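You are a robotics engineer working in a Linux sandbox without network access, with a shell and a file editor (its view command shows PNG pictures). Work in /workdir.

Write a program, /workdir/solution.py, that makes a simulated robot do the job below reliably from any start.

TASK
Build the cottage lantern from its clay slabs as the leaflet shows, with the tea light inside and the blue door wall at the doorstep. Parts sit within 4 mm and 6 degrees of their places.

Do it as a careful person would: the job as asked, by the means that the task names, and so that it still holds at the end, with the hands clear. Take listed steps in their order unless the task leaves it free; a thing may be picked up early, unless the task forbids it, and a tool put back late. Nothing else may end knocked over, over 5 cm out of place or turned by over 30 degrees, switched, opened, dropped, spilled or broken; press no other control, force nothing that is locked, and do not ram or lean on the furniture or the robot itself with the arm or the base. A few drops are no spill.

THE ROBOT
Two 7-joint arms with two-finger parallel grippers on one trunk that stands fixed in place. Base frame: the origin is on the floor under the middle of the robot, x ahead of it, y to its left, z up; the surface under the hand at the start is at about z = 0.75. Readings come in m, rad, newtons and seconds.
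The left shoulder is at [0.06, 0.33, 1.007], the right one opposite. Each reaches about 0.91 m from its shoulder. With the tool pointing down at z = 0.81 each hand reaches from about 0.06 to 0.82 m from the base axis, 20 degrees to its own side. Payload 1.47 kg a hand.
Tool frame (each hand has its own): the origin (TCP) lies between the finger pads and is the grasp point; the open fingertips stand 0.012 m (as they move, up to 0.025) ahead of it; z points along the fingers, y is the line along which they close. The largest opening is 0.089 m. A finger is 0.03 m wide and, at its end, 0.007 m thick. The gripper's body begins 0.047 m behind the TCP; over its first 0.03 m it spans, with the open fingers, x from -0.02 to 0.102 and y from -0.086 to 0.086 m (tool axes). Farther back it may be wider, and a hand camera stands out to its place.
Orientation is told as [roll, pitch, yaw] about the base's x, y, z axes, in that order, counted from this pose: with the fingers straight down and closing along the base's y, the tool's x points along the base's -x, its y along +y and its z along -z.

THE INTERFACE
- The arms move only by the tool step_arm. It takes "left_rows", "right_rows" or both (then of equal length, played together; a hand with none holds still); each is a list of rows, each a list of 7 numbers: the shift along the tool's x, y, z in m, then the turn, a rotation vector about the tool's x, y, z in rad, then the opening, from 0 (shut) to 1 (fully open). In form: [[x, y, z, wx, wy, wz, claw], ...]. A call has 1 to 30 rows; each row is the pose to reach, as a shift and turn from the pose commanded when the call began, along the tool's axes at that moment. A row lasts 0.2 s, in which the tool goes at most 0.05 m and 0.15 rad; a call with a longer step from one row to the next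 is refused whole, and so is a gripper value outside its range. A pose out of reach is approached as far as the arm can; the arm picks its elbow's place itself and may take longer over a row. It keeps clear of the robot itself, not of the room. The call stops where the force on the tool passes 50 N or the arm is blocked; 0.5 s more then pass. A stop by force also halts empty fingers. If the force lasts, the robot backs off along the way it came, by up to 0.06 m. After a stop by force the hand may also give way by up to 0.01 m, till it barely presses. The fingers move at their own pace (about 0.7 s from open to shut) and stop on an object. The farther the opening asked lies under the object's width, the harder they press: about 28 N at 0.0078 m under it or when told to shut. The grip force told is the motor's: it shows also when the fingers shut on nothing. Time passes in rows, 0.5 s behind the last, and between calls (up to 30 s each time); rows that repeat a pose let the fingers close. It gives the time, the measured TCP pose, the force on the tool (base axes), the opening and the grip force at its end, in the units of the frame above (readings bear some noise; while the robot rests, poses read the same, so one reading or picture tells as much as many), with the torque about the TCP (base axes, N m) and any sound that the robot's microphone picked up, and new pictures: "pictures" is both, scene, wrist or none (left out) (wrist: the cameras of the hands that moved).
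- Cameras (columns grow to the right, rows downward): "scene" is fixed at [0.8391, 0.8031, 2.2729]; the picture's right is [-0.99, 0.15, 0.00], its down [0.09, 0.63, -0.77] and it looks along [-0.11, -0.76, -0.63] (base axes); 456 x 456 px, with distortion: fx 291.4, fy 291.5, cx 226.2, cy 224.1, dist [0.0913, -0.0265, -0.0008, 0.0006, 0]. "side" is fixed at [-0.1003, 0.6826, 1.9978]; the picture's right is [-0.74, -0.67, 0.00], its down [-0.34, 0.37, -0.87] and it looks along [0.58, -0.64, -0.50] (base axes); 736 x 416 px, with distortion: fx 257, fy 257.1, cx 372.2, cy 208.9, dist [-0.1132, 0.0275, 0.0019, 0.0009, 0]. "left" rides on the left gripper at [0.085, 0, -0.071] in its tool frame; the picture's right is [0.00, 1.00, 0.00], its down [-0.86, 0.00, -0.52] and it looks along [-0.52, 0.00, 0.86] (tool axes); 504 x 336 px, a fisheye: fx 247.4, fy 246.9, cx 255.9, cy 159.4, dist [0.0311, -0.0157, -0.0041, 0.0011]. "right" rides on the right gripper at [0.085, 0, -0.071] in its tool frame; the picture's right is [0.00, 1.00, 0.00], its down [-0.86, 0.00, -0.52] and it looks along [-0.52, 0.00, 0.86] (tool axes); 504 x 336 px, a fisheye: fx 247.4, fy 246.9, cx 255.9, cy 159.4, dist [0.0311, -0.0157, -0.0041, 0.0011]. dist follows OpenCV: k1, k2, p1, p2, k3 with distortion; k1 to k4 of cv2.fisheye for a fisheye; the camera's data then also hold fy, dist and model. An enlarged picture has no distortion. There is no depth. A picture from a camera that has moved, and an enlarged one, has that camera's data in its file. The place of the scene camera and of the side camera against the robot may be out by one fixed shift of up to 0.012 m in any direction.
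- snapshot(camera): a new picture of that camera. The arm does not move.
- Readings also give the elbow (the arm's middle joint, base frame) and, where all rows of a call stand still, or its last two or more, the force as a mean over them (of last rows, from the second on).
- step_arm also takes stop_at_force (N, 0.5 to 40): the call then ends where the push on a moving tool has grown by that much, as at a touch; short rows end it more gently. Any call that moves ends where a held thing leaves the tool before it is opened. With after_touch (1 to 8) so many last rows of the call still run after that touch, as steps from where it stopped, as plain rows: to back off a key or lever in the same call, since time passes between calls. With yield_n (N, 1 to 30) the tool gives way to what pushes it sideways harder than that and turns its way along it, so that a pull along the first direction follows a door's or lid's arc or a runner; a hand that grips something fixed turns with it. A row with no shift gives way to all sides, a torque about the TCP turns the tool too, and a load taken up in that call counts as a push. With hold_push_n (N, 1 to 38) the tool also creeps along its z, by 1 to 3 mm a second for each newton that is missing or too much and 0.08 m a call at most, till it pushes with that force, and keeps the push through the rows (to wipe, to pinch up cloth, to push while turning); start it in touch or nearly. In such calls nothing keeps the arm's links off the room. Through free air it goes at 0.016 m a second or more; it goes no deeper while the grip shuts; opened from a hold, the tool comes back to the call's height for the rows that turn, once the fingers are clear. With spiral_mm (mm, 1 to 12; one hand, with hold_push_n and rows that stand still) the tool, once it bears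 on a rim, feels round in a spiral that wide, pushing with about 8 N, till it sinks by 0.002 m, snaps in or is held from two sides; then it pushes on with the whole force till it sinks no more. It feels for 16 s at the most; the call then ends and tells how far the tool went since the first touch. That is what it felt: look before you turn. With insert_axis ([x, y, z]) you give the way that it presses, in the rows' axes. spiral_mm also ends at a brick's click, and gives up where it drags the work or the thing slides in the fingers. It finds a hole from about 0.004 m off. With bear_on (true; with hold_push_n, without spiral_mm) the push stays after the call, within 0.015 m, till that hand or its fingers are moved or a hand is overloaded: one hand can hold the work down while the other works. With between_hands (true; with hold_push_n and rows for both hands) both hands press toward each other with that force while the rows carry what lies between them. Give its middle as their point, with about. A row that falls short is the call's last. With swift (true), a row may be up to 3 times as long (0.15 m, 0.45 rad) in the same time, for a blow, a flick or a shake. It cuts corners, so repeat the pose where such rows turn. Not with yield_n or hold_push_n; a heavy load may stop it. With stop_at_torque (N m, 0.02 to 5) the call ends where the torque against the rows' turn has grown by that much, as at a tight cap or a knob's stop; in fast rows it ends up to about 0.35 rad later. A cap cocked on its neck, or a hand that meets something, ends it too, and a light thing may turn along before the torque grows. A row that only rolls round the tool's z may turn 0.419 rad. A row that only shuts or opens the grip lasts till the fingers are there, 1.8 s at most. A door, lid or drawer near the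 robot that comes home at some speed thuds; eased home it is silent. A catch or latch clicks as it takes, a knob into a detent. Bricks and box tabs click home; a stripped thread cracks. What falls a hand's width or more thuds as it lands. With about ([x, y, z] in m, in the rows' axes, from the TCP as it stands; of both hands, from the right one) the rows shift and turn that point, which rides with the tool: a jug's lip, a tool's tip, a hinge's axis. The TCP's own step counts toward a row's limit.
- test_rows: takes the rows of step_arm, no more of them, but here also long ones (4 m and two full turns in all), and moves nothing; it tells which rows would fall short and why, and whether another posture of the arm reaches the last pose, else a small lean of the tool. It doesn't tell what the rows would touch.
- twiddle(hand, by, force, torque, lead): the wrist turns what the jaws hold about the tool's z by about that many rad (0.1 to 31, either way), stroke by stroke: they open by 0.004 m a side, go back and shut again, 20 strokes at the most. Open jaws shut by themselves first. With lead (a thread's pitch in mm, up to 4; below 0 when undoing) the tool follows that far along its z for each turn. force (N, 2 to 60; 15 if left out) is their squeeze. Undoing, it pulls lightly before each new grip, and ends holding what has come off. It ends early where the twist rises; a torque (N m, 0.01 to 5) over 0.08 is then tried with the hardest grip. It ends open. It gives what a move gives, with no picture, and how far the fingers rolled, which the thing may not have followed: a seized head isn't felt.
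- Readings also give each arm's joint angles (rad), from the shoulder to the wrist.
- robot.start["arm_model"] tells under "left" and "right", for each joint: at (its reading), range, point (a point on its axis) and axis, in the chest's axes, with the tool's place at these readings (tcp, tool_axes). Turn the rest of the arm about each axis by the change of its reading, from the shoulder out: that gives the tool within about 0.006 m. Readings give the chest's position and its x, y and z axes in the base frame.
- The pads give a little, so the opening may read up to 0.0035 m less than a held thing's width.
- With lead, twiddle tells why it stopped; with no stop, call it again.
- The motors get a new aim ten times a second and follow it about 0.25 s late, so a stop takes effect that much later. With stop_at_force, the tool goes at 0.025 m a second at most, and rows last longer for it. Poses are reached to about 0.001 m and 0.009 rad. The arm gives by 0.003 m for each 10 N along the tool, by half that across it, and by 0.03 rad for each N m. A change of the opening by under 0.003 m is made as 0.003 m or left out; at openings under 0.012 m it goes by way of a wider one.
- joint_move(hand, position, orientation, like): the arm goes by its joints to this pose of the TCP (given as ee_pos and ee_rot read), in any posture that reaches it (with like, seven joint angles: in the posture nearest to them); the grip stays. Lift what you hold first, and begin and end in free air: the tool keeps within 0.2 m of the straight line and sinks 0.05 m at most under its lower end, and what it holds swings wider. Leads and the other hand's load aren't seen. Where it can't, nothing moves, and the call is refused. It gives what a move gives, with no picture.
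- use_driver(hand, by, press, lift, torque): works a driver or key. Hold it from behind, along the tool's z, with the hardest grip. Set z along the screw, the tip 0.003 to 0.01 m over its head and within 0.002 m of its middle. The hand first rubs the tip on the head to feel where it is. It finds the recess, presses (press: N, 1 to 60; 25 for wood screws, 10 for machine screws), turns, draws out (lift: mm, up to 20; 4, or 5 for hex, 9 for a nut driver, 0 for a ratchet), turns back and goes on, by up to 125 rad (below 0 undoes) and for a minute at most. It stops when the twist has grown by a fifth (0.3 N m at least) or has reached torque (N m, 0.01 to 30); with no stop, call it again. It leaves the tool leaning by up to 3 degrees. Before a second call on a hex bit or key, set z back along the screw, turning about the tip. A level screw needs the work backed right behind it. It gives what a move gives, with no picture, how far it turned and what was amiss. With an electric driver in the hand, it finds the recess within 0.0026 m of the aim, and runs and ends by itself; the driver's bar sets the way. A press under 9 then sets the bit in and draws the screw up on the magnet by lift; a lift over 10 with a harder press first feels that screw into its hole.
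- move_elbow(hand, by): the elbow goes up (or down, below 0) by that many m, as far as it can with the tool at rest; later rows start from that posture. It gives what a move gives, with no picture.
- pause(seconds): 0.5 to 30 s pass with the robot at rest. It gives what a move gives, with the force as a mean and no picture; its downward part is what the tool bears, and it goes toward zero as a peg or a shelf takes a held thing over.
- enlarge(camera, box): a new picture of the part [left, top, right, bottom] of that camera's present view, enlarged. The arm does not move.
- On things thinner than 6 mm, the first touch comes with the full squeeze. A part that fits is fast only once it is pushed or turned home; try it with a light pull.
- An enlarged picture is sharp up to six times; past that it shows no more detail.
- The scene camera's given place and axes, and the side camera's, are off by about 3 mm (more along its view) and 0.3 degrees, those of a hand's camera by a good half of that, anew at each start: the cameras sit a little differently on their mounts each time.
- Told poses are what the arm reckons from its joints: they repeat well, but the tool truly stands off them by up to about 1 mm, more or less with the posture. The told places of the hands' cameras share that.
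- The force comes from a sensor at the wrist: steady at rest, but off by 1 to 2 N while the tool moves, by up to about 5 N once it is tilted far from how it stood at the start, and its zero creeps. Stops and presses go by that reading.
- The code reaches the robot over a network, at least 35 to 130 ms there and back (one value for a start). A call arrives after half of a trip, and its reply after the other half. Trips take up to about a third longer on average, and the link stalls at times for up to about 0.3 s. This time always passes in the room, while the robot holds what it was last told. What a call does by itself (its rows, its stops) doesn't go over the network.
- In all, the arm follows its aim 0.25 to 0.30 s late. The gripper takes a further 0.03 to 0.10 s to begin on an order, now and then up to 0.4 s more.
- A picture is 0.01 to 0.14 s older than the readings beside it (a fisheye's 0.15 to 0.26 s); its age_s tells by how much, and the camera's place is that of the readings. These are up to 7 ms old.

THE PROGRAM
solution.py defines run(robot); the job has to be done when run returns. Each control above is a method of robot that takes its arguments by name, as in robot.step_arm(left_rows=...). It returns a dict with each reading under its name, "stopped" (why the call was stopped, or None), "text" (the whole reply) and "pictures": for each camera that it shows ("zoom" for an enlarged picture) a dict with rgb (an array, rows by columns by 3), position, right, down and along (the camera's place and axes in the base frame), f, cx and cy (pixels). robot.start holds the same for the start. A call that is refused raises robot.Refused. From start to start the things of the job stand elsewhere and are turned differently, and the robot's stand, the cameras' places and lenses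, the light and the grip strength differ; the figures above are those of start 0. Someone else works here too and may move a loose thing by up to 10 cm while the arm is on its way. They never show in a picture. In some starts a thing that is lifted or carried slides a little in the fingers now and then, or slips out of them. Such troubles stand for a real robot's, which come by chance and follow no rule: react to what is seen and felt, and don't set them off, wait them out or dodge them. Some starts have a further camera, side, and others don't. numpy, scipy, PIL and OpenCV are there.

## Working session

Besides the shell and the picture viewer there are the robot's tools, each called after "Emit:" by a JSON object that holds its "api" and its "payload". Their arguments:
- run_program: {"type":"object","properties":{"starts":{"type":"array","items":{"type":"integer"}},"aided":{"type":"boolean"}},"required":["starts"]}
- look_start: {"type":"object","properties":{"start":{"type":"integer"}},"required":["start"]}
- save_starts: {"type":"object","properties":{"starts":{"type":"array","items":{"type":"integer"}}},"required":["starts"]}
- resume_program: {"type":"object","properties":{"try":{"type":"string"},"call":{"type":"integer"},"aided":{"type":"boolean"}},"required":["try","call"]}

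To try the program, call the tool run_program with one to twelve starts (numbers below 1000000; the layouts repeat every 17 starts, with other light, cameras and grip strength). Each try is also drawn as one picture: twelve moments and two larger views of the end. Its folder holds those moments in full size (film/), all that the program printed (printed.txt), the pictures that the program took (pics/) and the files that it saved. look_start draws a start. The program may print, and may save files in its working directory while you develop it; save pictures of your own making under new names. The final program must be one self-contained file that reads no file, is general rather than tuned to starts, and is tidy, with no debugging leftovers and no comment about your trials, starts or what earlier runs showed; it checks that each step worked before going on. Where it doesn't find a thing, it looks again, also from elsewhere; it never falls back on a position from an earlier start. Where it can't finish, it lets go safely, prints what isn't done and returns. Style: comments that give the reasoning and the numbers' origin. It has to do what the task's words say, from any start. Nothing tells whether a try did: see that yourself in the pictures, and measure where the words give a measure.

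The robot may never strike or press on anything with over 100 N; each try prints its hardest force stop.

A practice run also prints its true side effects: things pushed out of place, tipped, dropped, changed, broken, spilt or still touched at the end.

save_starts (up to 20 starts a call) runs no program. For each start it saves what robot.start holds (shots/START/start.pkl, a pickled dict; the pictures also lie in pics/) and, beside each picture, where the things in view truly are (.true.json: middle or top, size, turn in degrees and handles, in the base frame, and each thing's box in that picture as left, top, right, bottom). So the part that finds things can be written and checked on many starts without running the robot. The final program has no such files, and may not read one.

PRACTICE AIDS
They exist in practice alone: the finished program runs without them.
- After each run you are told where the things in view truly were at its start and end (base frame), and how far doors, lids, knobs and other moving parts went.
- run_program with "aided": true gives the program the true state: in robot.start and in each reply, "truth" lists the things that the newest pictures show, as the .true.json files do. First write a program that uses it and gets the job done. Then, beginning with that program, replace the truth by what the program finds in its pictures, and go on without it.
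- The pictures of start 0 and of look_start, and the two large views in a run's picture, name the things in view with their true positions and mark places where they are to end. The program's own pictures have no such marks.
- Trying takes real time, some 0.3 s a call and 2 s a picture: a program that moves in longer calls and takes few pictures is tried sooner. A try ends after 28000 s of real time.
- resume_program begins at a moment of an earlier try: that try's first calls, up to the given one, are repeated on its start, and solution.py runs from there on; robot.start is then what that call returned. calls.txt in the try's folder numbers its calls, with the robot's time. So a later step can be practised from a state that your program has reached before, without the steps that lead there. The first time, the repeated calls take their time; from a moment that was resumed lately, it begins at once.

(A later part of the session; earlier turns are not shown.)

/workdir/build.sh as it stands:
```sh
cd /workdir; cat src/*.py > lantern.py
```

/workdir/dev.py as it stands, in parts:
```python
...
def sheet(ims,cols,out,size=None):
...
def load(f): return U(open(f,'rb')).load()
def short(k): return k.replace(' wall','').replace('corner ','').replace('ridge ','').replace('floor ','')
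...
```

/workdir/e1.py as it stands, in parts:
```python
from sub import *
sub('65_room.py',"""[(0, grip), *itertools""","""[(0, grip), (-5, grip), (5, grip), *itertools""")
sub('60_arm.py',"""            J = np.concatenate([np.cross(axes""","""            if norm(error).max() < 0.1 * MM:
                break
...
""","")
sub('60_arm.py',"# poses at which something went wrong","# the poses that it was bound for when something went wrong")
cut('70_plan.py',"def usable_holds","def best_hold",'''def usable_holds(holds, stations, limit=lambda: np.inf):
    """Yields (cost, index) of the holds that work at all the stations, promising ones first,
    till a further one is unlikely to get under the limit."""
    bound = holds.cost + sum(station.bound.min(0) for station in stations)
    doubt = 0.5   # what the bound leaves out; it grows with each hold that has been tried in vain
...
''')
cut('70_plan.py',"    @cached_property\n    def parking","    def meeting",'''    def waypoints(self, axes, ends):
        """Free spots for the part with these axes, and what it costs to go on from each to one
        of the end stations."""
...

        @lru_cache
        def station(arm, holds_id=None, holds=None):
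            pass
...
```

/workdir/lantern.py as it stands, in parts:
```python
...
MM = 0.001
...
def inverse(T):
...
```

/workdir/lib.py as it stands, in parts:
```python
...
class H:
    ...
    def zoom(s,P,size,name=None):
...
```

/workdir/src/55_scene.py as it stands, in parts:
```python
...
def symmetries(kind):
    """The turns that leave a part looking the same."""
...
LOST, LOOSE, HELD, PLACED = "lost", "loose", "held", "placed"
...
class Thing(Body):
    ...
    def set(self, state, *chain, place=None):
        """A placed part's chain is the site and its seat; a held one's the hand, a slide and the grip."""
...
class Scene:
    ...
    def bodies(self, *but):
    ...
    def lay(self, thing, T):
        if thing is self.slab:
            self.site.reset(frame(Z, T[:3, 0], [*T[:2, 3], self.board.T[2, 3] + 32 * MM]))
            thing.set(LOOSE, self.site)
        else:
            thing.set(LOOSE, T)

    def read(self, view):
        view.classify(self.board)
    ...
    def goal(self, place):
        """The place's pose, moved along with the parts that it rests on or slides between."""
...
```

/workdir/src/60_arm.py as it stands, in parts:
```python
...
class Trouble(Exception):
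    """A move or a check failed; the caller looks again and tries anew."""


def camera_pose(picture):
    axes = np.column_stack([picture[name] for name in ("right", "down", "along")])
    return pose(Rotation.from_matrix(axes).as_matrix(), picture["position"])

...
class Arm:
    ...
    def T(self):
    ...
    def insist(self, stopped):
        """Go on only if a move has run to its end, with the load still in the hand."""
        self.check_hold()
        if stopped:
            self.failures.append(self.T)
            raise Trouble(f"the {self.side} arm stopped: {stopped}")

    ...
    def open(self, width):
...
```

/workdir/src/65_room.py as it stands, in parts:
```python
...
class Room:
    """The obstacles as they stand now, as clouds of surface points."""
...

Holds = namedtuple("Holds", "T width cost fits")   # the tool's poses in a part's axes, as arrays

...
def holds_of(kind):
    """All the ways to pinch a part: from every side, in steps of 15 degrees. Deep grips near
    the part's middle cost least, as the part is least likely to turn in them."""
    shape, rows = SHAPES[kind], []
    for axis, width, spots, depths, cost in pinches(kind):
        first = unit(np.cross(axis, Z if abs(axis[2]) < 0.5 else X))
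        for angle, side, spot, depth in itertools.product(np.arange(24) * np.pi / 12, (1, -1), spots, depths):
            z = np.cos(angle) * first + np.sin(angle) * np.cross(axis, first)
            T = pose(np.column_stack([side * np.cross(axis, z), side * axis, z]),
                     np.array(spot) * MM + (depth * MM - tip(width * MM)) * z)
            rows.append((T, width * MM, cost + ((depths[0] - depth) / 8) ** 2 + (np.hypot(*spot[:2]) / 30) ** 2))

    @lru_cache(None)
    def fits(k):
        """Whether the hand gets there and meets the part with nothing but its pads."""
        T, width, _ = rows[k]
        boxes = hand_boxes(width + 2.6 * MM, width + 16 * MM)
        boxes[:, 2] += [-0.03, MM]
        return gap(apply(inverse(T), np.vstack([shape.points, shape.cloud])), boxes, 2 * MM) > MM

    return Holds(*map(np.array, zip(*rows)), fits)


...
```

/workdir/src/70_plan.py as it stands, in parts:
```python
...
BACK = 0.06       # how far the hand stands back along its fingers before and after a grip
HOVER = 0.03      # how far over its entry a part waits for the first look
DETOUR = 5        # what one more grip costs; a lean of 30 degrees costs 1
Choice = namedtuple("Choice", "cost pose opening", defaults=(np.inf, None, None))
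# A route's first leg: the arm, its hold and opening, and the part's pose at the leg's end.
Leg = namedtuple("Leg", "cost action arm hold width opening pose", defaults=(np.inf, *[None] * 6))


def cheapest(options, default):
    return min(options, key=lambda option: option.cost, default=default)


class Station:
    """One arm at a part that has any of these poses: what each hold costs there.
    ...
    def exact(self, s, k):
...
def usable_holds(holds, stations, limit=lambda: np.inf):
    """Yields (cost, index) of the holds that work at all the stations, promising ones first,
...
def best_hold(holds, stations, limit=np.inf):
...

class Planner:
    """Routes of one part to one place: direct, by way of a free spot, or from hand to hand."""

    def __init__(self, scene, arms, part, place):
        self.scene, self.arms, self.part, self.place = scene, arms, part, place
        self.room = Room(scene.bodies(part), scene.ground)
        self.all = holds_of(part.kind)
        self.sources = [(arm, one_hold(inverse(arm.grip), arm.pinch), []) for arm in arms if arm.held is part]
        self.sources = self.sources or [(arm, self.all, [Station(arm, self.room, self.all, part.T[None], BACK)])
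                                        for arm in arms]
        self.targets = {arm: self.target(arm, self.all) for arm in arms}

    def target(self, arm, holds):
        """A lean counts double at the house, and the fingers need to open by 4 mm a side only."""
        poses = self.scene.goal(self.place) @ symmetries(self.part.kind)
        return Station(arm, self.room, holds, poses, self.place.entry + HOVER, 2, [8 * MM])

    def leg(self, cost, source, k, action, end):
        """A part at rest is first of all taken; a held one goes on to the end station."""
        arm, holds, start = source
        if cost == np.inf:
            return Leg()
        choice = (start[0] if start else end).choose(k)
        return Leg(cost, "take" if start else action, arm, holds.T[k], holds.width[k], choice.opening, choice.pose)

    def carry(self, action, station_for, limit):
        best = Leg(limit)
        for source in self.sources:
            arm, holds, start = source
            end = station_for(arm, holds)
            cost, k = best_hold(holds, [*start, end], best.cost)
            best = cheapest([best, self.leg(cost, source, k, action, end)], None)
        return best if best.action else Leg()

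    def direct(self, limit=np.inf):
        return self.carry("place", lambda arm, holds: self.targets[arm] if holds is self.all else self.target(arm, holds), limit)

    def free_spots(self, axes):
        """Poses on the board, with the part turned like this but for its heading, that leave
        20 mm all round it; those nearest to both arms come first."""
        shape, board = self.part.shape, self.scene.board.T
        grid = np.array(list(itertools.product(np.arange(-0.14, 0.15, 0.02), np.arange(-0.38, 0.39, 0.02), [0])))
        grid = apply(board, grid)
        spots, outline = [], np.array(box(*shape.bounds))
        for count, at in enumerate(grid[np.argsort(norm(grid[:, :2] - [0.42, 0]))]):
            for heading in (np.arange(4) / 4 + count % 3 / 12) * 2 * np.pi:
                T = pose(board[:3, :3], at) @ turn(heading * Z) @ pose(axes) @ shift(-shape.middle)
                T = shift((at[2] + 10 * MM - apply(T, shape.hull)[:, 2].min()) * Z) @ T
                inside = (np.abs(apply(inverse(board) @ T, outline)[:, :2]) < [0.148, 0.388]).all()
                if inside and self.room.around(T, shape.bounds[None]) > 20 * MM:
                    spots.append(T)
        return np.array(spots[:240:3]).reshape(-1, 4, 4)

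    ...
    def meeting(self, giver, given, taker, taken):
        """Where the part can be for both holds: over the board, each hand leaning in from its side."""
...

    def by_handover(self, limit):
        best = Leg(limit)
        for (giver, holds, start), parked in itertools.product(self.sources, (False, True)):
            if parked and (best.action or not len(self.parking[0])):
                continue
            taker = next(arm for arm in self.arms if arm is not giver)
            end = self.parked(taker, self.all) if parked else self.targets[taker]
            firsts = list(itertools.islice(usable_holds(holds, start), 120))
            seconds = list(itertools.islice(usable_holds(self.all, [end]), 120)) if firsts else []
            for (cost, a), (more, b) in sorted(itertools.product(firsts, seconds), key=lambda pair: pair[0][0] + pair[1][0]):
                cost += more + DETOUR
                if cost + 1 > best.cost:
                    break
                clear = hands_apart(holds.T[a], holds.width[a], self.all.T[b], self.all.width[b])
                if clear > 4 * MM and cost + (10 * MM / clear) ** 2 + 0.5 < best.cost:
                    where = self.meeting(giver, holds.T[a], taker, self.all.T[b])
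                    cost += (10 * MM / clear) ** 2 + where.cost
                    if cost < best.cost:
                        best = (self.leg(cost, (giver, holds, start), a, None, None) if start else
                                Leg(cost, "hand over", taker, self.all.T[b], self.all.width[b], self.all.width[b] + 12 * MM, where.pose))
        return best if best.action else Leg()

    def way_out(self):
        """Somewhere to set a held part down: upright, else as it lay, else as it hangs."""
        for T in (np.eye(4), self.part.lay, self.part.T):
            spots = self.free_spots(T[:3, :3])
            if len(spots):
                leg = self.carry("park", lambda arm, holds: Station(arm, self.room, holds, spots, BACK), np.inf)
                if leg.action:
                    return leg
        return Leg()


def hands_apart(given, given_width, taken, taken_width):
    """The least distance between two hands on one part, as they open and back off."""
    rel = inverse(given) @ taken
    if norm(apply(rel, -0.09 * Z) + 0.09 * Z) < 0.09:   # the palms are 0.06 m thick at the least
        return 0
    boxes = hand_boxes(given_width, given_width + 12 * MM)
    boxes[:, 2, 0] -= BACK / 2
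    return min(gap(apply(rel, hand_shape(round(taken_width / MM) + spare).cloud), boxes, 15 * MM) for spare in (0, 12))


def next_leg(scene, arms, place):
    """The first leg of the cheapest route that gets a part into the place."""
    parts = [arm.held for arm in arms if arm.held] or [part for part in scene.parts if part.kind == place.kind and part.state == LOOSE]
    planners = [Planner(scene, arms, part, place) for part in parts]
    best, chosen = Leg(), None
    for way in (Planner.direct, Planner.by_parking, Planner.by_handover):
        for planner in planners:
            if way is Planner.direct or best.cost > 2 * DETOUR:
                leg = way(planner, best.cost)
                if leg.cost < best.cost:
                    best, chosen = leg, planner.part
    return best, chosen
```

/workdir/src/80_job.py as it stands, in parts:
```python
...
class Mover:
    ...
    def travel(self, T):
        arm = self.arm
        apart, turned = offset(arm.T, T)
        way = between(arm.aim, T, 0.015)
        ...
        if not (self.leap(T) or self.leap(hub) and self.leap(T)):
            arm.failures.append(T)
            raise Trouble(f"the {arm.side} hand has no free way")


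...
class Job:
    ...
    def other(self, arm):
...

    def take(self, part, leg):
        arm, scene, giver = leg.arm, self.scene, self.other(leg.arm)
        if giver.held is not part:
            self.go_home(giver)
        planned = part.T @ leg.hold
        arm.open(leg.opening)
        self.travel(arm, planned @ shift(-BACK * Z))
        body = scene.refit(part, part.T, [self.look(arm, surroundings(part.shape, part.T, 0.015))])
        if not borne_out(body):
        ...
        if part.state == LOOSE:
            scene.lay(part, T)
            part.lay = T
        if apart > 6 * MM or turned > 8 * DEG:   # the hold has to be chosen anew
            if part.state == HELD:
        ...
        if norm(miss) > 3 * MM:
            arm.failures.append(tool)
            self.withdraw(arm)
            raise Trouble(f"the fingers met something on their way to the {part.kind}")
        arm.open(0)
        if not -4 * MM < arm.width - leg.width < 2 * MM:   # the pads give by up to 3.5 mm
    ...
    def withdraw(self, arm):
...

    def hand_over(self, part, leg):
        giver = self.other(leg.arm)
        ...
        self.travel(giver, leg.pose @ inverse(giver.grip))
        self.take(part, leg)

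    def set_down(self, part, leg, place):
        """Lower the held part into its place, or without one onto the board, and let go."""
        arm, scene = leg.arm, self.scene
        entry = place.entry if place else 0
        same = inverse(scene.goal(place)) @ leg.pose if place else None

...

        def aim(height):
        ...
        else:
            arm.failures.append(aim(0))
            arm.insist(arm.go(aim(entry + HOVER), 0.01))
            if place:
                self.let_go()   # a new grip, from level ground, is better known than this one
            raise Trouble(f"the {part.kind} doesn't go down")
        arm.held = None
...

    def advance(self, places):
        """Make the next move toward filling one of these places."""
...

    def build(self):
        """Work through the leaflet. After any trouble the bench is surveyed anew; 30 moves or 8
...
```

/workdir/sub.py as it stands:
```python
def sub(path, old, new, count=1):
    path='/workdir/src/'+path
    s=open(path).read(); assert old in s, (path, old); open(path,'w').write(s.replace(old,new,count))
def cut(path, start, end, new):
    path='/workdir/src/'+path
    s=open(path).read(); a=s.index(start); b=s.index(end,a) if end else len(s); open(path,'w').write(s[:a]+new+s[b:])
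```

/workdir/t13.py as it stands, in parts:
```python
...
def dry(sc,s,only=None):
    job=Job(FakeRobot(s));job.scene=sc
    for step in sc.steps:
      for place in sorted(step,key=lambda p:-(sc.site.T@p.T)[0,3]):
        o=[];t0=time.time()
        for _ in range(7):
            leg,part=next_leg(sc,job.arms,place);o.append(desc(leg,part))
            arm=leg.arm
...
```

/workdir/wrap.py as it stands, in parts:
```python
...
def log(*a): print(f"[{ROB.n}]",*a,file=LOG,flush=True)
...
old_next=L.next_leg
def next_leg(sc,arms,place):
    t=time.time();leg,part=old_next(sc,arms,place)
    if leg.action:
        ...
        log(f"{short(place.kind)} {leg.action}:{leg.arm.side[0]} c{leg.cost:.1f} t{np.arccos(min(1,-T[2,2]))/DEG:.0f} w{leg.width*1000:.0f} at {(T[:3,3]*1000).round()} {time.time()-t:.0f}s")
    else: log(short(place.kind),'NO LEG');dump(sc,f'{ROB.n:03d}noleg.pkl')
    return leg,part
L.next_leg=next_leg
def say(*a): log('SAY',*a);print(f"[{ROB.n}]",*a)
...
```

```bash
cd /workdir; python3 - <<'E'
s=open('e1.py').read()
s=s[:s.index("cut('70_plan.py',\"    @cached_property")]
exec(s)
sub('60_arm.py','''tries anew."""
''','''tries anew."""


class Blocked(Trouble):
    """A trouble that may come again if the same hold is tried at the same place."""
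''')
sub('60_arm.py','raise Trouble(f"the {self.side} arm stopped','raise Blocked(f"the {self.side} arm stopped')
sub('60_arm.py',"# the poses that it was bound for when something went wrong","# the poses that it was bound for when it was blocked")
sub('80_job.py','''            arm.failures.append(T)
            raise Trouble(''','''            raise Blocked(''')
sub('80_job.py','''            arm.failures.append(tool)
            self.withdraw(arm)
            raise Trouble(''','''            self.withdraw(arm)
            raise Blocked(''')
sub('80_job.py','''            arm.failures.append(tool)
            arm.open(leg.opening)
            self.withdraw(arm)
            raise Trouble(''','''            arm.open(leg.opening)
            self.withdraw(arm)
            raise Blocked(''')
sub('80_job.py','''            arm.failures.append(aim(0))
''','')
sub('80_job.py','''raise Trouble(f"the {part.kind} doesn't go down")''','''raise Blocked(f"the {part.kind} doesn't go down")''')
sub('80_job.py','''            scene.lay(part, T)
            part.lay = T
''','''            scene.lay(part, T)
''')
sub('55_scene.py','''            thing.set(LOOSE, T)
''','''            thing.set(LOOSE, T)
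            thing.lay = T
''')
cut('80_job.py','    def advance(self, places):','    def build(self):','''    def make(self, leg, place=None):
        """Carry out one leg of a route. If it is blocked, later routes will shun it."""
        try:
            if leg.action == "take":
                self.take(leg)
            elif leg.action == "hand over":
                self.hand_over(leg)
            else:
                self.set_down(leg, place if leg.action == "place" else None)
        except Blocked:
            leg.arm.failures.append(leg.pose @ leg.hold)
            raise

    def advance(self, places):
        """Make the next move toward filling one of these places."""
        for place in places:
            leg = next_leg(self.scene, self.arms, place)
            if leg.action:
                return self.make(leg, place)
        self.let_go()
        raise Trouble(f"no way is found to get the {places[0].kind} into its place")

    def let_go(self):
        """Set down what the hands hold, on a free spot."""
        for arm in self.arms:
            leg = Planner(self.scene, self.arms, arm.held).way_out() if arm.held else Leg()
            if leg.action:
                self.make(leg)

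''')
sub('80_job.py','''    def take(self, part, leg):
        arm, scene, giver = leg.arm, self.scene, self.other(leg.arm)''','''    def take(self, leg):
        arm, part, scene, giver = leg.arm, leg.part, self.scene, self.other(leg.arm)''')
sub('80_job.py','def hand_over(self, part, leg):','def hand_over(self, leg):')
sub('80_job.py','        self.take(part, leg)','        self.take(leg)')
sub('80_job.py','def set_down(self, part, leg, place):','def set_down(self, leg, place):')
sub('80_job.py','        arm, scene = leg.arm, self.scene\n','        arm, part, scene = leg.arm, leg.part, self.scene\n')
cut('65_room.py','Holds = namedtuple','@lru_cache\ndef holds_of','''class Holds:
    """Ways to pinch a part: the tool's poses in its axes, the widths and what speaks against
    each. fits tells of one of them, by its index, whether the hand has room for it."""

    def __init__(self, rows, fits=lambda k: True):
        self.T, self.width, self.cost = map(np.array, zip(*rows))
        self.fits = fits


''')
cut('65_room.py','    return Holds(*map',None,'''    return Holds(rows, fits)
''')
cut('70_plan.py',"# A route's first leg","\n\ndef cheapest",'''# A route's first leg: the arm, its hold and opening, and the part's pose at the leg's end.
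Leg = namedtuple("Leg", "cost action part arm hold width opening pose", defaults=(np.inf, *[None] * 7))
''')
sub('70_plan.py','station.bound.min(0) for','station.bound.min(0, initial=np.inf) for')
cut('70_plan.py','class Planner:','    def free_spots','''class Planner:
    """Routes of one part to one place: direct, by way of free spots, or from hand to hand."""

    def __init__(self, scene, arms, part, place=None):
        self.scene, self.arms, self.part = scene, arms, part
        self.room = Room(scene.bodies(part), scene.ground)
        self.all = holds_of(part.kind)
        self.sources = [(arm, Holds([(inverse(arm.grip), arm.pinch, 0)]), []) for arm in arms if arm.held is part]
        self.sources = self.sources or [(arm, self.all, [self.stop(part.T[None])(arm, self.all)]) for arm in arms]
        if place:   # a lean counts double at the house, and the fingers need to open by 4 mm a side only
            self.target = self.stop(scene.goal(place) @ symmetries(part.kind), place.entry + HOVER,
                                    care=2, spares=[8 * MM])

    def stop(self, poses, rise=BACK, **options):
        """Poses where a leg may end, as a function that gives the station there for an arm and its holds."""
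        return lru_cache(lambda arm, holds: Station(arm, self.room, holds, poses, rise, **options))

    def leg(self, cost, source, k, action=None, end=None):
        """A part at rest is first of all taken; a held one goes on to the end station."""
        arm, holds, start = source
        choice = (start[0] if start else end).choose(k)
        return Leg(cost, "take" if start else action, self.part, arm, holds.T[k], holds.width[k],
                   choice.opening, choice.pose)

    def carry(self, action, stop, limit=np.inf):
        best = Leg()
        for source in self.sources:
            arm, holds, start = source
            cost, k = best_hold(holds, [*start, stop(arm, holds)], min(limit, best.cost))
            if k is not None:
                best = self.leg(cost, source, k, action, stop(arm, holds))
        return best

''')
cut('70_plan.py',"    @cached_property\n    def parking","    def meeting",'''    def waypoints(self, axes, *stops):
        """The stop at free spots for the part with these axes, each with what it costs to go
        on from there to one of the given stops."""
        spots = self.free_spots(axes)
        onward, nearest = np.full(len(spots), np.inf), self.stop(spots[:16])
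        for arm, stop in itertools.product(self.arms, stops):
            end = stop(arm, self.all)
            k = best_hold(self.all, [end, nearest(arm, self.all)])[1]
            if k is not None:
                again = self.stop(spots)(arm, Holds([(self.all.T[k], self.all.width[k], 0)]))
                cost = DETOUR + self.all.cost[k] + end.choose(k).cost
                onward = np.minimum(onward, [cost + again.exact(s, 0).cost for s in range(len(spots))])
        return self.stop(spots[onward < np.inf], extra=onward[onward < np.inf, None])

    @cached_property
    def upright(self):
        return self.waypoints(np.eye(3), self.target)

    def direct(self, limit):
        return self.carry("place", self.target, limit)

    def by_parking(self, limit):
        return self.carry("park", self.upright, limit)

    def by_shifting(self, limit):
        """First bring the part, just as it lies, to where the hands get at it better."""
        return self.carry("park", self.waypoints(self.part.lay[:3, :3], self.target, self.upright), limit)

''')
cut('70_plan.py',"    def by_handover","def hands_apart",'''    def by_handover(self, limit):
        best = Leg(limit)
        for stop, source in itertools.product((self.target, self.upright), self.sources):
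            giver, holds, start = source
            taker = next(arm for arm in self.arms if arm is not giver)
            room = best.cost - DETOUR - 1   # what the two ends may cost
            firsts = list(itertools.islice(usable_holds(holds, start, lambda: room), 120))
            room -= min(firsts, default=[np.inf])[0]
            seconds = list(itertools.islice(usable_holds(self.all, [stop(taker, self.all)], lambda: room), 120))
            for cost, a, b in sorted((one + two + DETOUR, a, b) for one, a in firsts for two, b in seconds):
                if cost + 1 > best.cost:
                    break
                hold, width = self.all.T[b], self.all.width[b]
                clear = hands_apart(holds.T[a], holds.width[a], hold, width)
                if clear > 4 * MM and cost + (10 * MM / clear) ** 2 + 0.5 < best.cost:
                    where = self.meeting(giver, holds.T[a], taker, hold)
                    cost += (10 * MM / clear) ** 2 + where.cost
                    if cost < best.cost:
                        best = (self.leg(cost, source, a) if start else
                                Leg(cost, "hand over", self.part, taker, hold, width, width + 12 * MM, where.pose))
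        return best if best.action else Leg()

    def way_out(self):
        """Somewhere to set a held part down: upright, else as it lay, else as it hangs."""
        legs = (self.carry("park", self.stop(self.free_spots(T[:3, :3]))) for T in (np.eye(4), self.part.lay, self.part.T))
        return next((leg for leg in legs if leg.action), Leg())


''')
cut('70_plan.py',"def next_leg",None,'''def next_leg(scene, arms, place):
    """The first leg of the cheapest route that gets a part into the place. A way with more
    grips is searched only where the ones before it cost more than it is likely to."""
    parts = [arm.held for arm in arms if arm.held] or [part for part in scene.parts if part.state == LOOSE]
    planners = [Planner(scene, arms, part, place) for part in parts if part.kind == place.kind]
    best = Leg()
    for way, grips in ((Planner.direct, 0), (Planner.by_parking, 2), (Planner.by_handover, 2), (Planner.by_shifting, 3)):
        for planner in planners:
            if best.cost > grips * DETOUR:
                best = cheapest([best, way(planner, best.cost)], None)
    return best
''')
E
python3 - <<'E'
import re
s=open('/workdir/wrap.py').read()
s=s.replace("leg,part=old_next(sc,arms,place)","leg=old_next(sc,arms,place);part=leg.part").replace("    return leg,part\n","    return leg\n")
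s=s.replace("    else: log(short(place.kind),'NO LEG')","    elif not any(a.held and a.held.kind!=place.kind for a in arms): log(short(place.kind),'NO LEG')")
open('/workdir/wrap.py','w').write(s)
s=open('/workdir/t13.py').read()
s=s.replace("leg,part=next_leg(sc,job.arms,place);","leg=next_leg(sc,job.arms,place);part=leg.part;")
s=s.replace("job.scene=sc\n","job.scene=sc\n    for p in sc.parts:\n        if p.state==LOOSE: p.lay=p.T\n")
s=s.replace("      for place in sorted(step,key=lambda p:-(sc.site.T@p.T)[0,3]):\n","      for place in sorted(step,key=lambda p:-(sc.site.T@p.T)[0,3]):\n        if place.part: continue\n")
open('/workdir/t13.py','w').write(s)
E
sh build.sh; cat > t25.py <<'E'
from t13 import *
dry(load('runs/019_start1/406scene.pkl'),1)
dry(load('runs/019_start2/193noleg.pkl'),2)
E
time python3 t25.py; ls v/scene*.pkl
```

```text
1 chimney pot   95s take:r c19.8 t2 w21 | park:r c18.7 t2 w21[ 487. -148.] | take:r c13.0 t32 w21 | place:r c9.2 t60 w21
2 short grey     5s take:l c8.8 t0 w8 | park:l c8.0 t0 w8[490.  30.] | take:r c2.8 t15 w8 | place:r c2.3 t15 w8
2 window         0s take:l c0.7 t0 w8 | place:l c0.4 t0 w8
2 window         0s take:l c1.4 t15 w8 | place:l c0.8 t15 w8
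2 gable          0s take:l c4.4 t30 w8 | place:l c3.1 t30 w8
2 gable          0s take:l c0.5 t0 w8 | place:l c0.3 t0 w8
2 beam           6s take:l c9.9 t0 w23 | hand over:r c6.4 t46 w14 | place:r c0.3 t0 w14
2 crested roof   0s take:r c1.4 t15 w10 | place:r c0.9 t15 w10
2 crested roof   0s take:r c0.5 t0 w10 | place:r c0.3 t0 w10
2 chimney roof   0s take:r c1.6 t11 w22 | place:r c1.1 t15 w22
2 chimney pot    2s take:r c2.4 t0 w21 | place:r c1.9 t0 w21
v/scene0.pkl
v/scene1.pkl
v/scene11.pkl
v/scene16.pkl
v/scene2.pkl
v/scene3.pkl
v/scene6.pkl
v/scene8.pkl
real	1m50.425s
user	1m48.418s
sys	0m0.265s
```

Emit:
{"api": "run_program", "payload": {"starts": [1,2,8,9,10,11], "aided": true}}

```text
start 1: the program ran to its end; ended at 827 s after 411 calls; force stops 0; side effects: none; picture: runs/020_start1/film.png
truly, at the start (base frame, m): green floor slab middle [0.567, 0.072, 0.773], turned -173.0 degrees; battery tea light middle [0.387, -0.176, 0.778], turned -171.0 degrees; brown corner post middle [0.539, -0.304, 0.806], turned -125.0 degrees; brown corner post middle [0.462, -0.285, 0.806], turned 74.0 degrees; brown corner post middle [0.47, -0.221, 0.806], turned -32.0 degrees; brown corner post middle [0.427, -0.004, 0.806], turned 11.0 degrees; door wall middle [0.5, 0.275, 0.779], turned -90.0 degrees; long grey wall middle [0.43, 0.275, 0.779], turned -90.0 degrees; short grey wall middle [0.43, 0.405, 0.779], turned -90.0 degrees; short grey wall middle [0.5, 0.405, 0.779], turned -90.0 degrees; window wall middle [0.57, 0.275, 0.779], turned -90.0 degrees; window wall middle [0.64, 0.275, 0.779], turned -90.0 degrees; gable wall middle [0.57, 0.405, 0.795], turned -90.0 degrees; gable wall middle [0.64, 0.405, 0.795], turned -90.0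 degrees; ridge beam middle [0.347, 0.253, 0.757], turned 83.0 degrees; crested roof piece middle [0.62, -0.08, 0.795], turned -90.0 degrees
truly, at the end (base frame, m): green floor slab middle [0.567, 0.072, 0.773], turned -173.0 degrees; battery tea light middle [0.567, 0.073, 0.796], turned 141.0 degrees; brown corner post middle [0.501, 0.107, 0.812], turned 97.0 degrees; brown corner post middle [0.51, 0.024, 0.812], turned -173.0 degrees; brown corner post middle [0.624, 0.121, 0.812], turned 7.0 degrees; brown corner post middle [0.634, 0.038, 0.812], turned -83.0 degrees; door wall middle [0.562, 0.114, 0.801], turned -174.0 degrees; long grey wall middle [0.572, 0.031, 0.801], turned -173.0 degrees; short grey wall middle [0.629, 0.079, 0.801], turned 97.0 degrees; short grey wall middle [0.505, 0.065, 0.801], turned -84.0 degrees; window wall middle [0.572, 0.031, 0.839], turned -173.0 degrees; window wall middle [0.562, 0.114, 0.839], turned 6.0 degrees; gable wall middle [0.629, 0.08, 0.855], turned 97.0 degrees; gable wall middle [0.505, 0.065, 0.855], turned 96.0 degrees; ridge beam middle [0.568, 0.073, 0.891], turned -173.0 degrees; crested roof piece middle [0.623, 0.079, 0.887], turned 7.0 degrees
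[222] Looking again: the window wall has slipped out of the fingers
[411] The lantern is built.
calls 411 sim 827 real 695

start 2: the program ran to its end; ended at 689 s after 379 calls; force stops 0; side effects: none; picture: runs/020_start2/film.png
truly, at the start (base frame, m): green floor slab middle [0.633, -0.025, 0.773], turned 176.0 degrees; battery tea light middle [0.482, -0.168, 0.778], turned -16.0 degrees; brown corner post middle [0.433, 0.02, 0.806], turned 5.0 degrees; brown corner post middle [0.478, -0.528, 0.762], turned -151.0 degrees; brown corner post middle [0.601, -0.5, 0.796], turned 14.0 degrees; brown corner post middle [0.415, -0.31, 0.796], turned -172.0 degrees; door wall middle [0.55, 0.125, 0.779], turned -90.0 degrees; long grey wall middle [0.48, 0.125, 0.779], turned -90.0 degrees; short grey wall middle [0.48, 0.255, 0.779], turned -90.0 degrees; short grey wall middle [0.55, 0.255, 0.779], turned -90.0 degrees; window wall middle [0.62, 0.125, 0.779], turned -90.0 degrees; window wall middle [0.69, 0.125, 0.779], turned -90.0 degrees; gable wall middle [0.62, 0.255, 0.795], turned -90.0 degrees; gable wall middle [0.69, 0.255, 0.795], turned -90.0 degrees; ridge beam middle [0.396, -0.163, 0.757], turned -95.0 degrees; crested roof piece middle [0.67, -0.23, 0.795], turned -90.0 degrees
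truly, at the end (base frame, m): green floor slab middle [0.633, -0.025, 0.773], turned 176.0 degrees; battery tea light middle [0.634, -0.025, 0.796], turned -104.0 degrees; brown corner post middle [0.698, 0.013, 0.812], turned -4.0 degrees; brown corner post middle [0.568, -0.062, 0.812], turned -94.0 degrees; brown corner post middle [0.575, 0.022, 0.812], turned 86.0 degrees; brown corner post middle [0.692, -0.071, 0.812], turned -94.0 degrees; door wall middle [0.637, 0.017, 0.801], turned 176.0 degrees; long grey wall middle [0.631, -0.066, 0.801], turned -4.0 degrees; short grey wall middle [0.696, -0.029, 0.801], turned -94.0 degrees; short grey wall middle [0.572, -0.02, 0.801], turned 86.0 degrees; window wall middle [0.636, 0.017, 0.839], turned -4.0 degrees; window wall middle [0.631, -0.067, 0.839], turned -4.0 degrees; gable wall middle [0.696, -0.029, 0.855], turned 86.0 degrees; gable wall middle [0.572, -0.02, 0.855], turned 86.0 degrees; ridge beam middle [0.633, -0.024, 0.891], turned -4.0 degrees; crested roof piece middle [0.689, -0.028, 0.887], turned -4.0 degrees
[379] The lantern is built.
calls 379 sim 689 real 528

start 8: the program ran to its end; ended at 707 s after 351 calls; force stops 0; side effects: none; picture: runs/020_start8/film.png
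truly, at the start (base frame, m): green floor slab middle [0.685, -0.02, 0.773], turned -90.0 degrees; battery tea light middle [0.484, -0.313, 0.778], turned 62.0 degrees; brown corner post middle [0.682, -0.416, 0.806], turned -166.0 degrees; brown corner post middle [0.533, -0.486, 0.762], turned -3.0 degrees; brown corner post middle [0.598, -0.178, 0.806], turned 97.0 degrees; brown corner post middle [0.576, -0.383, 0.806], turned -64.0 degrees; door wall middle [0.6, 0.175, 0.779], turned -90.0 degrees; long grey wall middle [0.53, 0.175, 0.779], turned -90.0 degrees; short grey wall middle [0.53, 0.305, 0.779], turned -90.0 degrees; short grey wall middle [0.6, 0.305, 0.779], turned -90.0 degrees; window wall middle [0.67, 0.175, 0.779], turned -90.0 degrees; window wall middle [0.74, 0.175, 0.779], turned -90.0 degrees; gable wall middle [0.67, 0.305, 0.795], turned -90.0 degrees; gable wall middle [0.74, 0.305, 0.795], turned -90.0 degrees; ridge beam middle [0.499, 0.091, 0.778], turned 92.0 degrees; crested roof piece middle [0.72, -0.18, 0.795], turned -90.0 degrees
truly, at the end (base frame, m): green floor slab middle [0.685, -0.02, 0.773], turned -90.0 degrees; battery tea light middle [0.686, -0.02, 0.796], turned 8.0 degrees; brown corner post middle [0.643, -0.082, 0.812], turned -180.0 degrees; brown corner post middle [0.643, 0.042, 0.812], turned 91.0 degrees; brown corner post middle [0.727, -0.081, 0.812], turned -90.0 degrees; brown corner post middle [0.727, 0.042, 0.812], turned 0.0 degrees; door wall middle [0.644, -0.02, 0.801], turned -90.0 degrees; long grey wall middle [0.53, 0.175, 0.779], turned -90.0 degrees; short grey wall middle [0.686, -0.081, 0.801], turned 0.0 degrees; short grey wall middle [0.685, 0.042, 0.801], turned -180.0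 degrees; window wall middle [0.67, 0.175, 0.779], turned -90.0 degrees; window wall middle [0.74, 0.175, 0.779], turned -90.0 degrees; gable wall middle [0.67, 0.305, 0.795], turned -90.0 degrees; gable wall middle [0.74, 0.305, 0.795], turned -90.0 degrees; ridge beam middle [0.499, 0.091, 0.778], turned 92.0 degrees; crested roof piece middle [0.72, -0.18, 0.795], turned -90.0 degrees
[221] Looking again: no way is found to get the long grey wall into its place
[242] Looking again: no way is found to get the long grey wall into its place
[260] Looking again: no way is found to get the long grey wall into its place
[278] Looking again: no way is found to get the long grey wall into its place
[296] Looking again: no way is found to get the long grey wall into its place
[314] Looking again: no way is found to get the long grey wall into its place
[332] Looking again: no way is found to get the long grey wall into its place
[350] Looking again: no way is found to get the long grey wall into its place
[351] Not done, not in place: long grey wall, window wall, window wall, gable wall, gable wall, ridge beam, crested roof, crested roof, chimney roof, chimney pot
calls 351 sim 707 real 599

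start 9: the program ran to its end; ended at 705 s after 366 calls; force stops 0; side effects: none; picture: runs/020_start9/film.png
truly, at the start (base frame, m): green floor slab middle [0.487, -0.071, 0.773], turned 96.0 degrees; battery tea light middle [0.361, -0.241, 0.778], turned 33.0 degrees; brown corner post middle [0.543, -0.555, 0.762], turned 136.0 degrees; brown corner post middle [0.477, -0.551, 0.796], turned -48.0 degrees; brown corner post middle [0.609, -0.514, 0.796], turned 28.0 degrees; brown corner post middle [0.375, -0.408, 0.806], turned -8.0 degrees; door wall middle [0.437, 0.099, 0.779], turned -90.0 degrees; long grey wall middle [0.367, 0.099, 0.779], turned -90.0 degrees; short grey wall middle [0.368, 0.229, 0.779], turned -90.0 degrees; short grey wall middle [0.438, 0.229, 0.779], turned -90.0 degrees; window wall middle [0.507, 0.098, 0.779], turned -90.0 degrees; window wall middle [0.577, 0.098, 0.779], turned -90.0 degrees; gable wall middle [0.508, 0.228, 0.795], turned -90.0 degrees; gable wall middle [0.578, 0.228, 0.795], turned -90.0 degrees; ridge beam middle [0.371, -0.096, 0.778], turned -90.0 degrees; crested roof piece middle [0.555, -0.257, 0.795], turned -90.0 degrees
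truly, at the end (base frame, m): green floor slab middle [0.487, -0.071, 0.773], turned 96.0 degrees; battery tea light middle [0.487, -0.07, 0.796], turned -70.0 degrees; brown corner post middle [0.439, -0.013, 0.812], turned 95.0 degrees; brown corner post middle [0.535, -0.128, 0.812], turned -84.0 degrees; brown corner post middle [0.523, -0.005, 0.812], turned 6.0 degrees; brown corner post middle [0.451, -0.137, 0.812], turned -175.0 degrees; door wall middle [0.529, -0.067, 0.801], turned 95.0 degrees; long grey wall middle [0.446, -0.075, 0.801], turned 96.0 degrees; short grey wall middle [0.493, -0.132, 0.801], turned 6.0 degrees; short grey wall middle [0.482, -0.009, 0.801], turned 6.0 degrees; window wall middle [0.529, -0.066, 0.839], turned -85.0 degrees; window wall middle [0.445, -0.075, 0.839], turned -85.0 degrees; gable wall middle [0.494, -0.132, 0.855], turned -174.0 degrees; gable wall middle [0.482, -0.009, 0.855], turned 6.0 degrees; ridge beam middle [0.488, -0.071, 0.891], turned 96.0 degrees; crested roof piece middle [0.483, -0.015, 0.887], turned 96.0 degrees
[366] The lantern is built.
calls 366 sim 705 real 539

start 10: the program ran to its end; ended at 808 s after 441 calls; force stops 0; side effects: none; picture: runs/020_start10/film.png
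truly, at the start (base frame, m): green floor slab middle [0.549, -0.04, 0.773], turned -104.0 degrees; battery tea light middle [0.367, -0.279, 0.774], turned -90.0 degrees; brown corner post middle [0.388, -0.129, 0.806], turned 154.0 degrees; brown corner post middle [0.433, -0.503, 0.762], turned -119.0 degrees; brown corner post middle [0.491, -0.272, 0.806], turned -113.0 degrees; brown corner post middle [0.6, -0.43, 0.806], turned 25.0 degrees; door wall middle [0.496, 0.158, 0.779], turned -90.0 degrees; long grey wall middle [0.426, 0.158, 0.779], turned -90.0 degrees; short grey wall middle [0.425, 0.288, 0.779], turned -90.0 degrees; short grey wall middle [0.495, 0.288, 0.779], turned -90.0 degrees; window wall middle [0.566, 0.158, 0.779], turned -90.0 degrees; window wall middle [0.636, 0.159, 0.779], turned -90.0 degrees; gable wall middle [0.565, 0.288, 0.795], turned -90.0 degrees; gable wall middle [0.635, 0.289, 0.795], turned -90.0 degrees; ridge beam middle [0.432, -0.037, 0.778], turned -90.0 degrees; crested roof piece middle [0.618, -0.196, 0.795], turned -90.0 degrees
truly, at the end (base frame, m): green floor slab middle [0.549, -0.04, 0.773], turned -104.0 degrees; battery tea light middle [0.55, -0.04, 0.796], turned -159.0 degrees; brown corner post middle [0.604, 0.011, 0.812], turned -14.0 degrees; brown corner post middle [0.493, -0.09, 0.812], turned -104.0 degrees; brown corner post middle [0.575, -0.11, 0.812], turned -104.0 degrees; brown corner post middle [0.523, 0.03, 0.812], turned 77.0 degrees; door wall middle [0.508, -0.03, 0.801], turned -104.0 degrees; long grey wall middle [0.59, -0.049, 0.801], turned -104.0 degrees; short grey wall middle [0.564, 0.021, 0.801], turned 166.0 degrees; short grey wall middle [0.535, -0.1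, 0.801], turned 167.0 degrees; window wall middle [0.59, -0.05, 0.839], turned 76.0 degrees; window wall middle [0.508, -0.03, 0.839], turned -104.0 degrees; gable wall middle [0.535, -0.101, 0.855], turned 166.0 degrees; gable wall middle [0.564, 0.021, 0.855], turned -13.0 degrees; ridge beam middle [0.55, -0.038, 0.891], turned -103.0 degrees; crested roof piece middle [0.563, 0.015, 0.887], turned 77.0 degrees
[151] Looking again: the long grey wall has slipped out of the fingers
[235] Looking again: the window wall has slipped out of the fingers
[263] Looking again: the window wall has slipped out of the fingers
[441] The lantern is built.
calls 441 sim 808 real 633

start 11: the program ran to its end; ended at 854 s after 454 calls; force stops 0; side effects: none; picture: runs/020_start11/film.png
truly, at the start (base frame, m): green floor slab middle [0.578, -0.053, 0.773], turned -90.0 degrees; battery tea light middle [0.42, -0.309, 0.778], turned -162.0 degrees; brown corner post middle [0.541, -0.51, 0.762], turned -180.0 degrees; brown corner post middle [0.493, -0.399, 0.806], turned -12.0 degrees; brown corner post middle [0.472, -0.52, 0.762], turned -178.0 degrees; brown corner post middle [0.665, -0.533, 0.762], turned -176.0 degrees; door wall middle [0.492, 0.142, 0.779], turned -90.0 degrees; long grey wall middle [0.422, 0.141, 0.779], turned -90.0 degrees; short grey wall middle [0.421, 0.271, 0.779], turned -90.0 degrees; short grey wall middle [0.491, 0.272, 0.779], turned -90.0 degrees; window wall middle [0.562, 0.142, 0.779], turned -90.0 degrees; window wall middle [0.632, 0.142, 0.779], turned -90.0 degrees; gable wall middle [0.561, 0.272, 0.795], turned -90.0 degrees; gable wall middle [0.631, 0.272, 0.795], turned -90.0 degrees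; ridge beam middle [0.436, -0.08, 0.778], turned -96.0 degrees; crested roof piece middle [0.614, -0.213, 0.795], turned -90.0 degrees
truly, at the end (base frame, m): green floor slab middle [0.578, -0.053, 0.773], turned -90.0 degrees; battery tea light middle [0.578, -0.053, 0.796], turned -154.0 degrees; brown corner post middle [0.537, -0.115, 0.812], turned -90.0 degrees; brown corner post middle [0.621, -0.115, 0.812], turned -90.0 degrees; brown corner post middle [0.621, 0.01, 0.812], turned 90.0 degrees; brown corner post middle [0.536, 0.009, 0.812], turned 90.0 degrees; door wall middle [0.536, -0.054, 0.801], turned -89.0 degrees; long grey wall middle [0.621, -0.053, 0.801], turned -90.0 degrees; short grey wall middle [0.58, -0.115, 0.801], turned -180.0 degrees; short grey wall middle [0.579, 0.009, 0.801], turned 1.0 degrees; window wall middle [0.621, -0.053, 0.839], turned 90.0 degrees; window wall middle [0.537, -0.054, 0.839], turned 90.0 degrees; gable wall middle [0.579, 0.009, 0.855], turned -179.0 degrees; gable wall middle [0.58, -0.115, 0.855], turned 0.0 degrees; ridge beam middle [0.58, -0.053, 0.891], turned -90.0 degrees; crested roof piece middle [0.58, 0.003, 0.887], turned 90.0 degrees
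[30] Looking again: the fingers didn't close on the tea light
[398] Looking again: the chimney roof has slipped out of the fingers
[454] The lantern is built.
calls 454 sim 854 real 671
```

```bash
cd /workdir; python3 - <<'E'
from sub import *
sub('65_room.py',"""    faces = [(x, 0, z) for x, z in [(0, grip), (-5, grip), (5, grip), *itertools.product((14 - half, half - 14), (12, min(grip, 38)))]]
""","""    # Off the middle, a hand that leans to reach a far wall still finds room between the posts.
    faces = [(x, 0, grip) for x in (0, -5, 5, -12, 12, -20, 20, -28, 28) if abs(x) < half - 20]
    faces += [(x, 0, z) for x in (14 - half, half - 14) for z in (12, min(grip, 38))]
""")
E
sh build.sh; ls runs/020_start8/*noleg*|head -3; cat > t25.py <<'E'
from t13 import *
dry(load(sorted(glob.glob('runs/020_start8/*noleg.pkl'))[-1]),8)
E
time python3 t25.py; for s in 1 2 8 9 10 11; do echo == $s; grep -h "BLOCKED\|SLID\|STOP\|SOUND\|REFUSED\|HOUSE\|hand over\|park\|NO LEG" runs/020_start$s/log.txt | cut -c1-110|head -22; done
```

```text
runs/020_start8/129noleg.pkl
runs/020_start8/146noleg.pkl
runs/020_start8/164noleg.pkl
8 long grey      1s take:r c6.9 t30 w8 | place:r c3.6 t30 w8
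8 window         1s take:l c5.2 t30 w8 | place:l c3.7 t30 w8
8 window         0s take:l c1.9 t15 w8 | place:l c0.8 t15 w8
8 gable          0s take:l c2.6 t15 w8 | place:l c2.1 t15 w8
8 gable          0s take:l c1.8 t15 w8 | place:l c0.8 t15 w8
8 beam           0s take:r c2.9 t15 w14 | place:r c1.4 t15 w14
8 crested roof   0s take:r c1.8 t15 w10 | place:r c1.3 t15 w10
8 crested roof   0s take:r c4.4 t30 w10 | place:r c3.0 t30 w10
8 chimney roof   0s take:r c2.8 t16 w22 | place:r c1.7 t15 w22
8 chimney pot   75s take:l c21.5 t0 w21 | hand over:r c19.7 t93 w21 | park:r c7.9 t0 w21[520.  61.] | take:r c2.7 t15 w21 | place:r c1.7 t15 w21
== 1
[73]   lower post 1 nudge [0. 0.] to [-0.2  0.1 14.5] F [-0. -0. -1.] BLOCKED
[76]   lower post 1 nudge [0. 0.] to [-0.3  0.2 14.3] F [ 0. -0. -0.] BLOCKED
[79]   lower post 1 nudge [1.2 0.1] to [ 1.5  0.2 16.5] F [ 1. -0. -0.] BLOCKED
[222] STOP step_arm stopped in row 6 (left hand): the held thing left the tool; the commanded pose is now the 
[303] beam hand over:l c6.4 t47 w14 at [ 430.    9. 1016.] 2s
[352]   SLID crested roof [0.8 0.2 2.1] -0.3 gain 24
[384] chimney pot park:r c17.6 t0 w21 at [ 542. -122.  792.] 31s
== 2
[105] post hand over:l c5.9 t48 w24 at [ 452.   22. 1022.] 2s
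[117] REFUSED joint_move it found no way there; nothing moved
[252] REFUSED joint_move it found no way there; nothing moved
[254] REFUSED joint_move it found no way there; nothing moved
[289] beam hand over:r c6.5 t46 w14 at [ 440.   -8. 1001.] 3s
[357]   SLID chimney roof [-1.2  0.2 -1.5] 1.3 gain 21
== 8
[52]   SLID post [-0.8  0.2  1.7] -0.8 gain 20
[109] post hand over:l c5.9 t49 w24 at [ 502.   23. 1021.] 2s
[129] long grey NO LEG
[137] short grey park:l c6.5 t0 w8 at [500. -80. 810.] 2s
[146] long grey NO LEG
[164] long grey NO LEG
[173] short grey park:l c6.5 t0 w8 at [500. -79. 805.] 2s
[182] long grey NO LEG
[202] long grey NO LEG
[221] long grey NO LEG
[242] long grey NO LEG
[260] long grey NO LEG
[278] long grey NO LEG
[296] long grey NO LEG
[314] long grey NO LEG
[332] long grey NO LEG
[350] long grey NO LEG
== 9
[99] post hand over:l c5.9 t52 w24 at [ 413.   24. 1020.] 1s
[244]   SLID gable [0.1 0.  3.9] -0.1 gain 25
[284]   SLID beam [-0.3  0.   3.5] 0.0 gain 59
[320]   SLID crested roof [-0.2 -0.  10.2] 0.2 gain 412
[324]   SLID crested roof [ 0.1  0.  -0.1] -0.1 gain 16
== 10
[33]   SLID tea light [ 1.3  0.2 -0.5] -2.9 gain 15
[90]   lower post 1 nudge [0. 0.] to [ 0.1  0.  14.1] F [-0. -0. -1.] BLOCKED
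[93]   lower post 1 nudge [0. 0.] to [-0.1 -0.4 14.5] F [-0. -0. -1.] BLOCKED
[96]   lower post 1 nudge [0.3 1.2] to [ 0.8  1.7 16.4] F [ 0. -0.  0.] BLOCKED
[114] post hand over:l c5.8 t49 w24 at [ 409.   32. 1029.] 2s
[146]   SLID long grey [-0.2  0.1 12.2] 0.7 gain 102
[235] STOP step_arm stopped in row 8 (left hand): the held thing left the tool; the commanded pose is now the 
[263] STOP step_arm stopped in row 8 (left hand): the held thing left the tool; the commanded pose is now the 
[311]   SLID window [-0.1  0.1  4. ] 0.2 gain 16
== 11
[94] post hand over:l c5.9 t48 w24 at [ 412.   22. 1022.] 2s
[99] post hand over:l c5.9 t50 w24 at [ 413.   24. 1020.] 2s
[112]   SLID post [-1.8 -0.   2.3] -2.0 gain 82
[127] post hand over:l c5.9 t50 w24 at [ 413.   24. 1020.] 2s
[132] post hand over:l c5.9 t48 w24 at [ 412.   22. 1022.] 2s
[143] REFUSED joint_move it found no way there; nothing moved
[147]   SLID post [-0.5 -0.2  2.1] 3.5 gain 37
[162] post hand over:l c5.9 t56 w24 at [ 407.   35. 1025.] 2s
[233]   SLID short grey [-0.2  0.   3.7] -0.1 gain 35
[253]   SLID door [-0.4 -0.1  5.3] -0.9 gain 46
[308]   SLID gable [-3.5  0.1  9.4] 3.7 gain 39
[310]   SLID gable [-0.2  0.1 -7.9] 0.4 gain 29
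[313]   lower gable 1 nudge [0. 0.] to [-0.  -0.4 41.6] F [0. 0. 1.] BLOCKED
[398] STOP step_arm stopped in row 8 (right hand): the held thing left the tool; the commanded pose is now the
real	1m18.248s
user	1m18.575s
sys	0m0.169s
```

```bash
cd /workdir; grep -h "stock" runs/020_start8/log.txt | cut -c1-150; head -12 runs/020_start11/log.txt | cut -c1-150; sed -n '18,26p' runs/020_start11/mycalls.txt | cut -c1-170; cat > fin.py <<'E'
from dev import *
ims=[]
for r in sys.argv[1:]:
    f=sorted(glob.glob(f'runs/{r}/pics/*zoom.png'),key=os.path.getmtime)[-1]
    im=cv2.imread(f);cv2.putText(im,r,(3,14),0,.5,(255,255,0),1);ims.append(im)
sheet(ims,3,'v/a.png',420)
E
ls runs/020_start1/pics | tail -3; ls runs/020_start1/film; python3 fin.py 020_start1 020_start2 020_start9 020_start10 020_start11 019_start3
```

```text
[20] stock med 1.0 chimney roof@[ 786 -426  797]t4 crested roof@[ 636 -279  796]t0 post:err3/0d chimney pot@[ 459 -178  763]t180
[242] stock med 1.3 chimney roof@[ 787 -424  797]t4 crested roof@[ 636 -278  796]t0 chimney pot@[ 460 -177  763]t180
[260] stock med 1.0 chimney roof@[ 787 -425  797]t4 crested roof@[ 636 -278  796]t0 chimney pot@[ 460 -177  762]t180
[278] stock med 1.3 chimney roof@[ 787 -425  797]t5 crested roof@[ 636 -278  796]t0 chimney pot@[ 460 -177  763]t180
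[296] stock med 1.2 chimney roof@[ 787 -425  797]t4 crested roof@[ 636 -278  796]t0 chimney pot@[ 460 -177  763]t180
[314] stock med 1.6 chimney roof@[ 787 -425  798]t5 crested roof@[ 636 -278  797]t0 chimney pot@[ 460 -178  763]t180
[332] stock med 1.6 chimney roof@[ 786 -425  798]t4 crested roof@[ 636 -279  797]t0 chimney pot@[ 460 -178  763]t180
[350] stock med 1.5 chimney roof@[ 787 -425  798]t4 crested roof@[ 636 -278  796]t0 chimney pot@[ 460 -177  763]t180
[20] stock med 0.9 chimney roof@[ 394 -422  796]t4 crested roof@[ 615 -303  794]t0 chimney pot@[348 -86 760]t90
[20] tea light take:r c1.4 t0 w38 at [ 419. -309.  794.] 5s
[25]   refit s0.86 c0.88 moved 1.4 0.8d [ 0.3  0.4 -0.5]
[30] SAY Looking again: the fingers didn't close on the tea light
[49] stock med 1.3 chimney roof@[ 393 -422  795]t4 crested roof@[ 615 -303  794]t0 chimney pot@[348 -86 759]t90
[49] tea light take:r c1.4 t0 w38 at [ 501. -333.  793.] 1s
[54]   refit s0.88 c0.86 moved 1.8 0.9d [ 0.6  0.  -0.6]
[58] tea light place:r c0.7 t0 w38 at [578. -53. 812.] 0s
[62]   line h0.88 0.3 -0.0d s0.87/795 held -0.3 -0.2 -0.6d s0.68
[64]   line h0.87 0.2 0.0d s0.86/890 held -0.2 -0.3 -0.5d s0.74
[65]   lower tea light 1 nudge [0. 0.] to [ 0.1  0.  -0.3] F [0. 0. 0.] 
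[68]   line h0.85 0.4 0.0d s0.84/874 
29 59.4 step_arm r (2, [0.0, 0.0, 0.0], 54) [ 419.6 -309.8  793.1] F [0.2 0.  0.1] w 54.4 
30 61.6 step_arm r (8, [0.0, 0.0, -60.0], 54) [ 420.  -309.7  854. ] F [-0.1 -0.1 -0.2] w 54.4 
31 63.0 step_arm r (2, [0.0, 0.0, 0.0], 89) [ 420.  -309.7  853.9] F [ 0.  -0.1 -0.1] w 88.7 
32 64.5 step_arm r (4, [0.1, 0.4, -60.4], 89) [ 419.9 -309.7  914.2] F [ 0.1 -0.1 -0.1] w 88.7 
33 65.9 joint_move r  [ 443.6 -466.1 1033.5] F [-0.1  0.  -1. ] w 88.7 
35 68.9 joint_move r  [ 436.7 -195.9 1032.7] F [-0.4  0.1 -1.3] w 88.7 
37 71.4 joint_move r  [ 550.9  -92.1 1098.3] F [ 0.2 -0.3 -0.1] w 88.7 
39 73.1 joint_move r  [ 553.8 -317.7 1099.8] F [0.2 0.1 0. ] w 88.7 
41 75.0 joint_move r  [ 359.8 -480.2 1080. ] F [0.2 0.  0.1] w 88.7 
454_zoom.png
458_zoom.json
458_zoom.png
00_0s.png
01_27s.png
02_84s.png
03_110s.png
04_142s.png
05_182s.png
06_261s.png
07_332s.png
08_414s.png
09_524s.png
10_725s.png
11_827s.png
```

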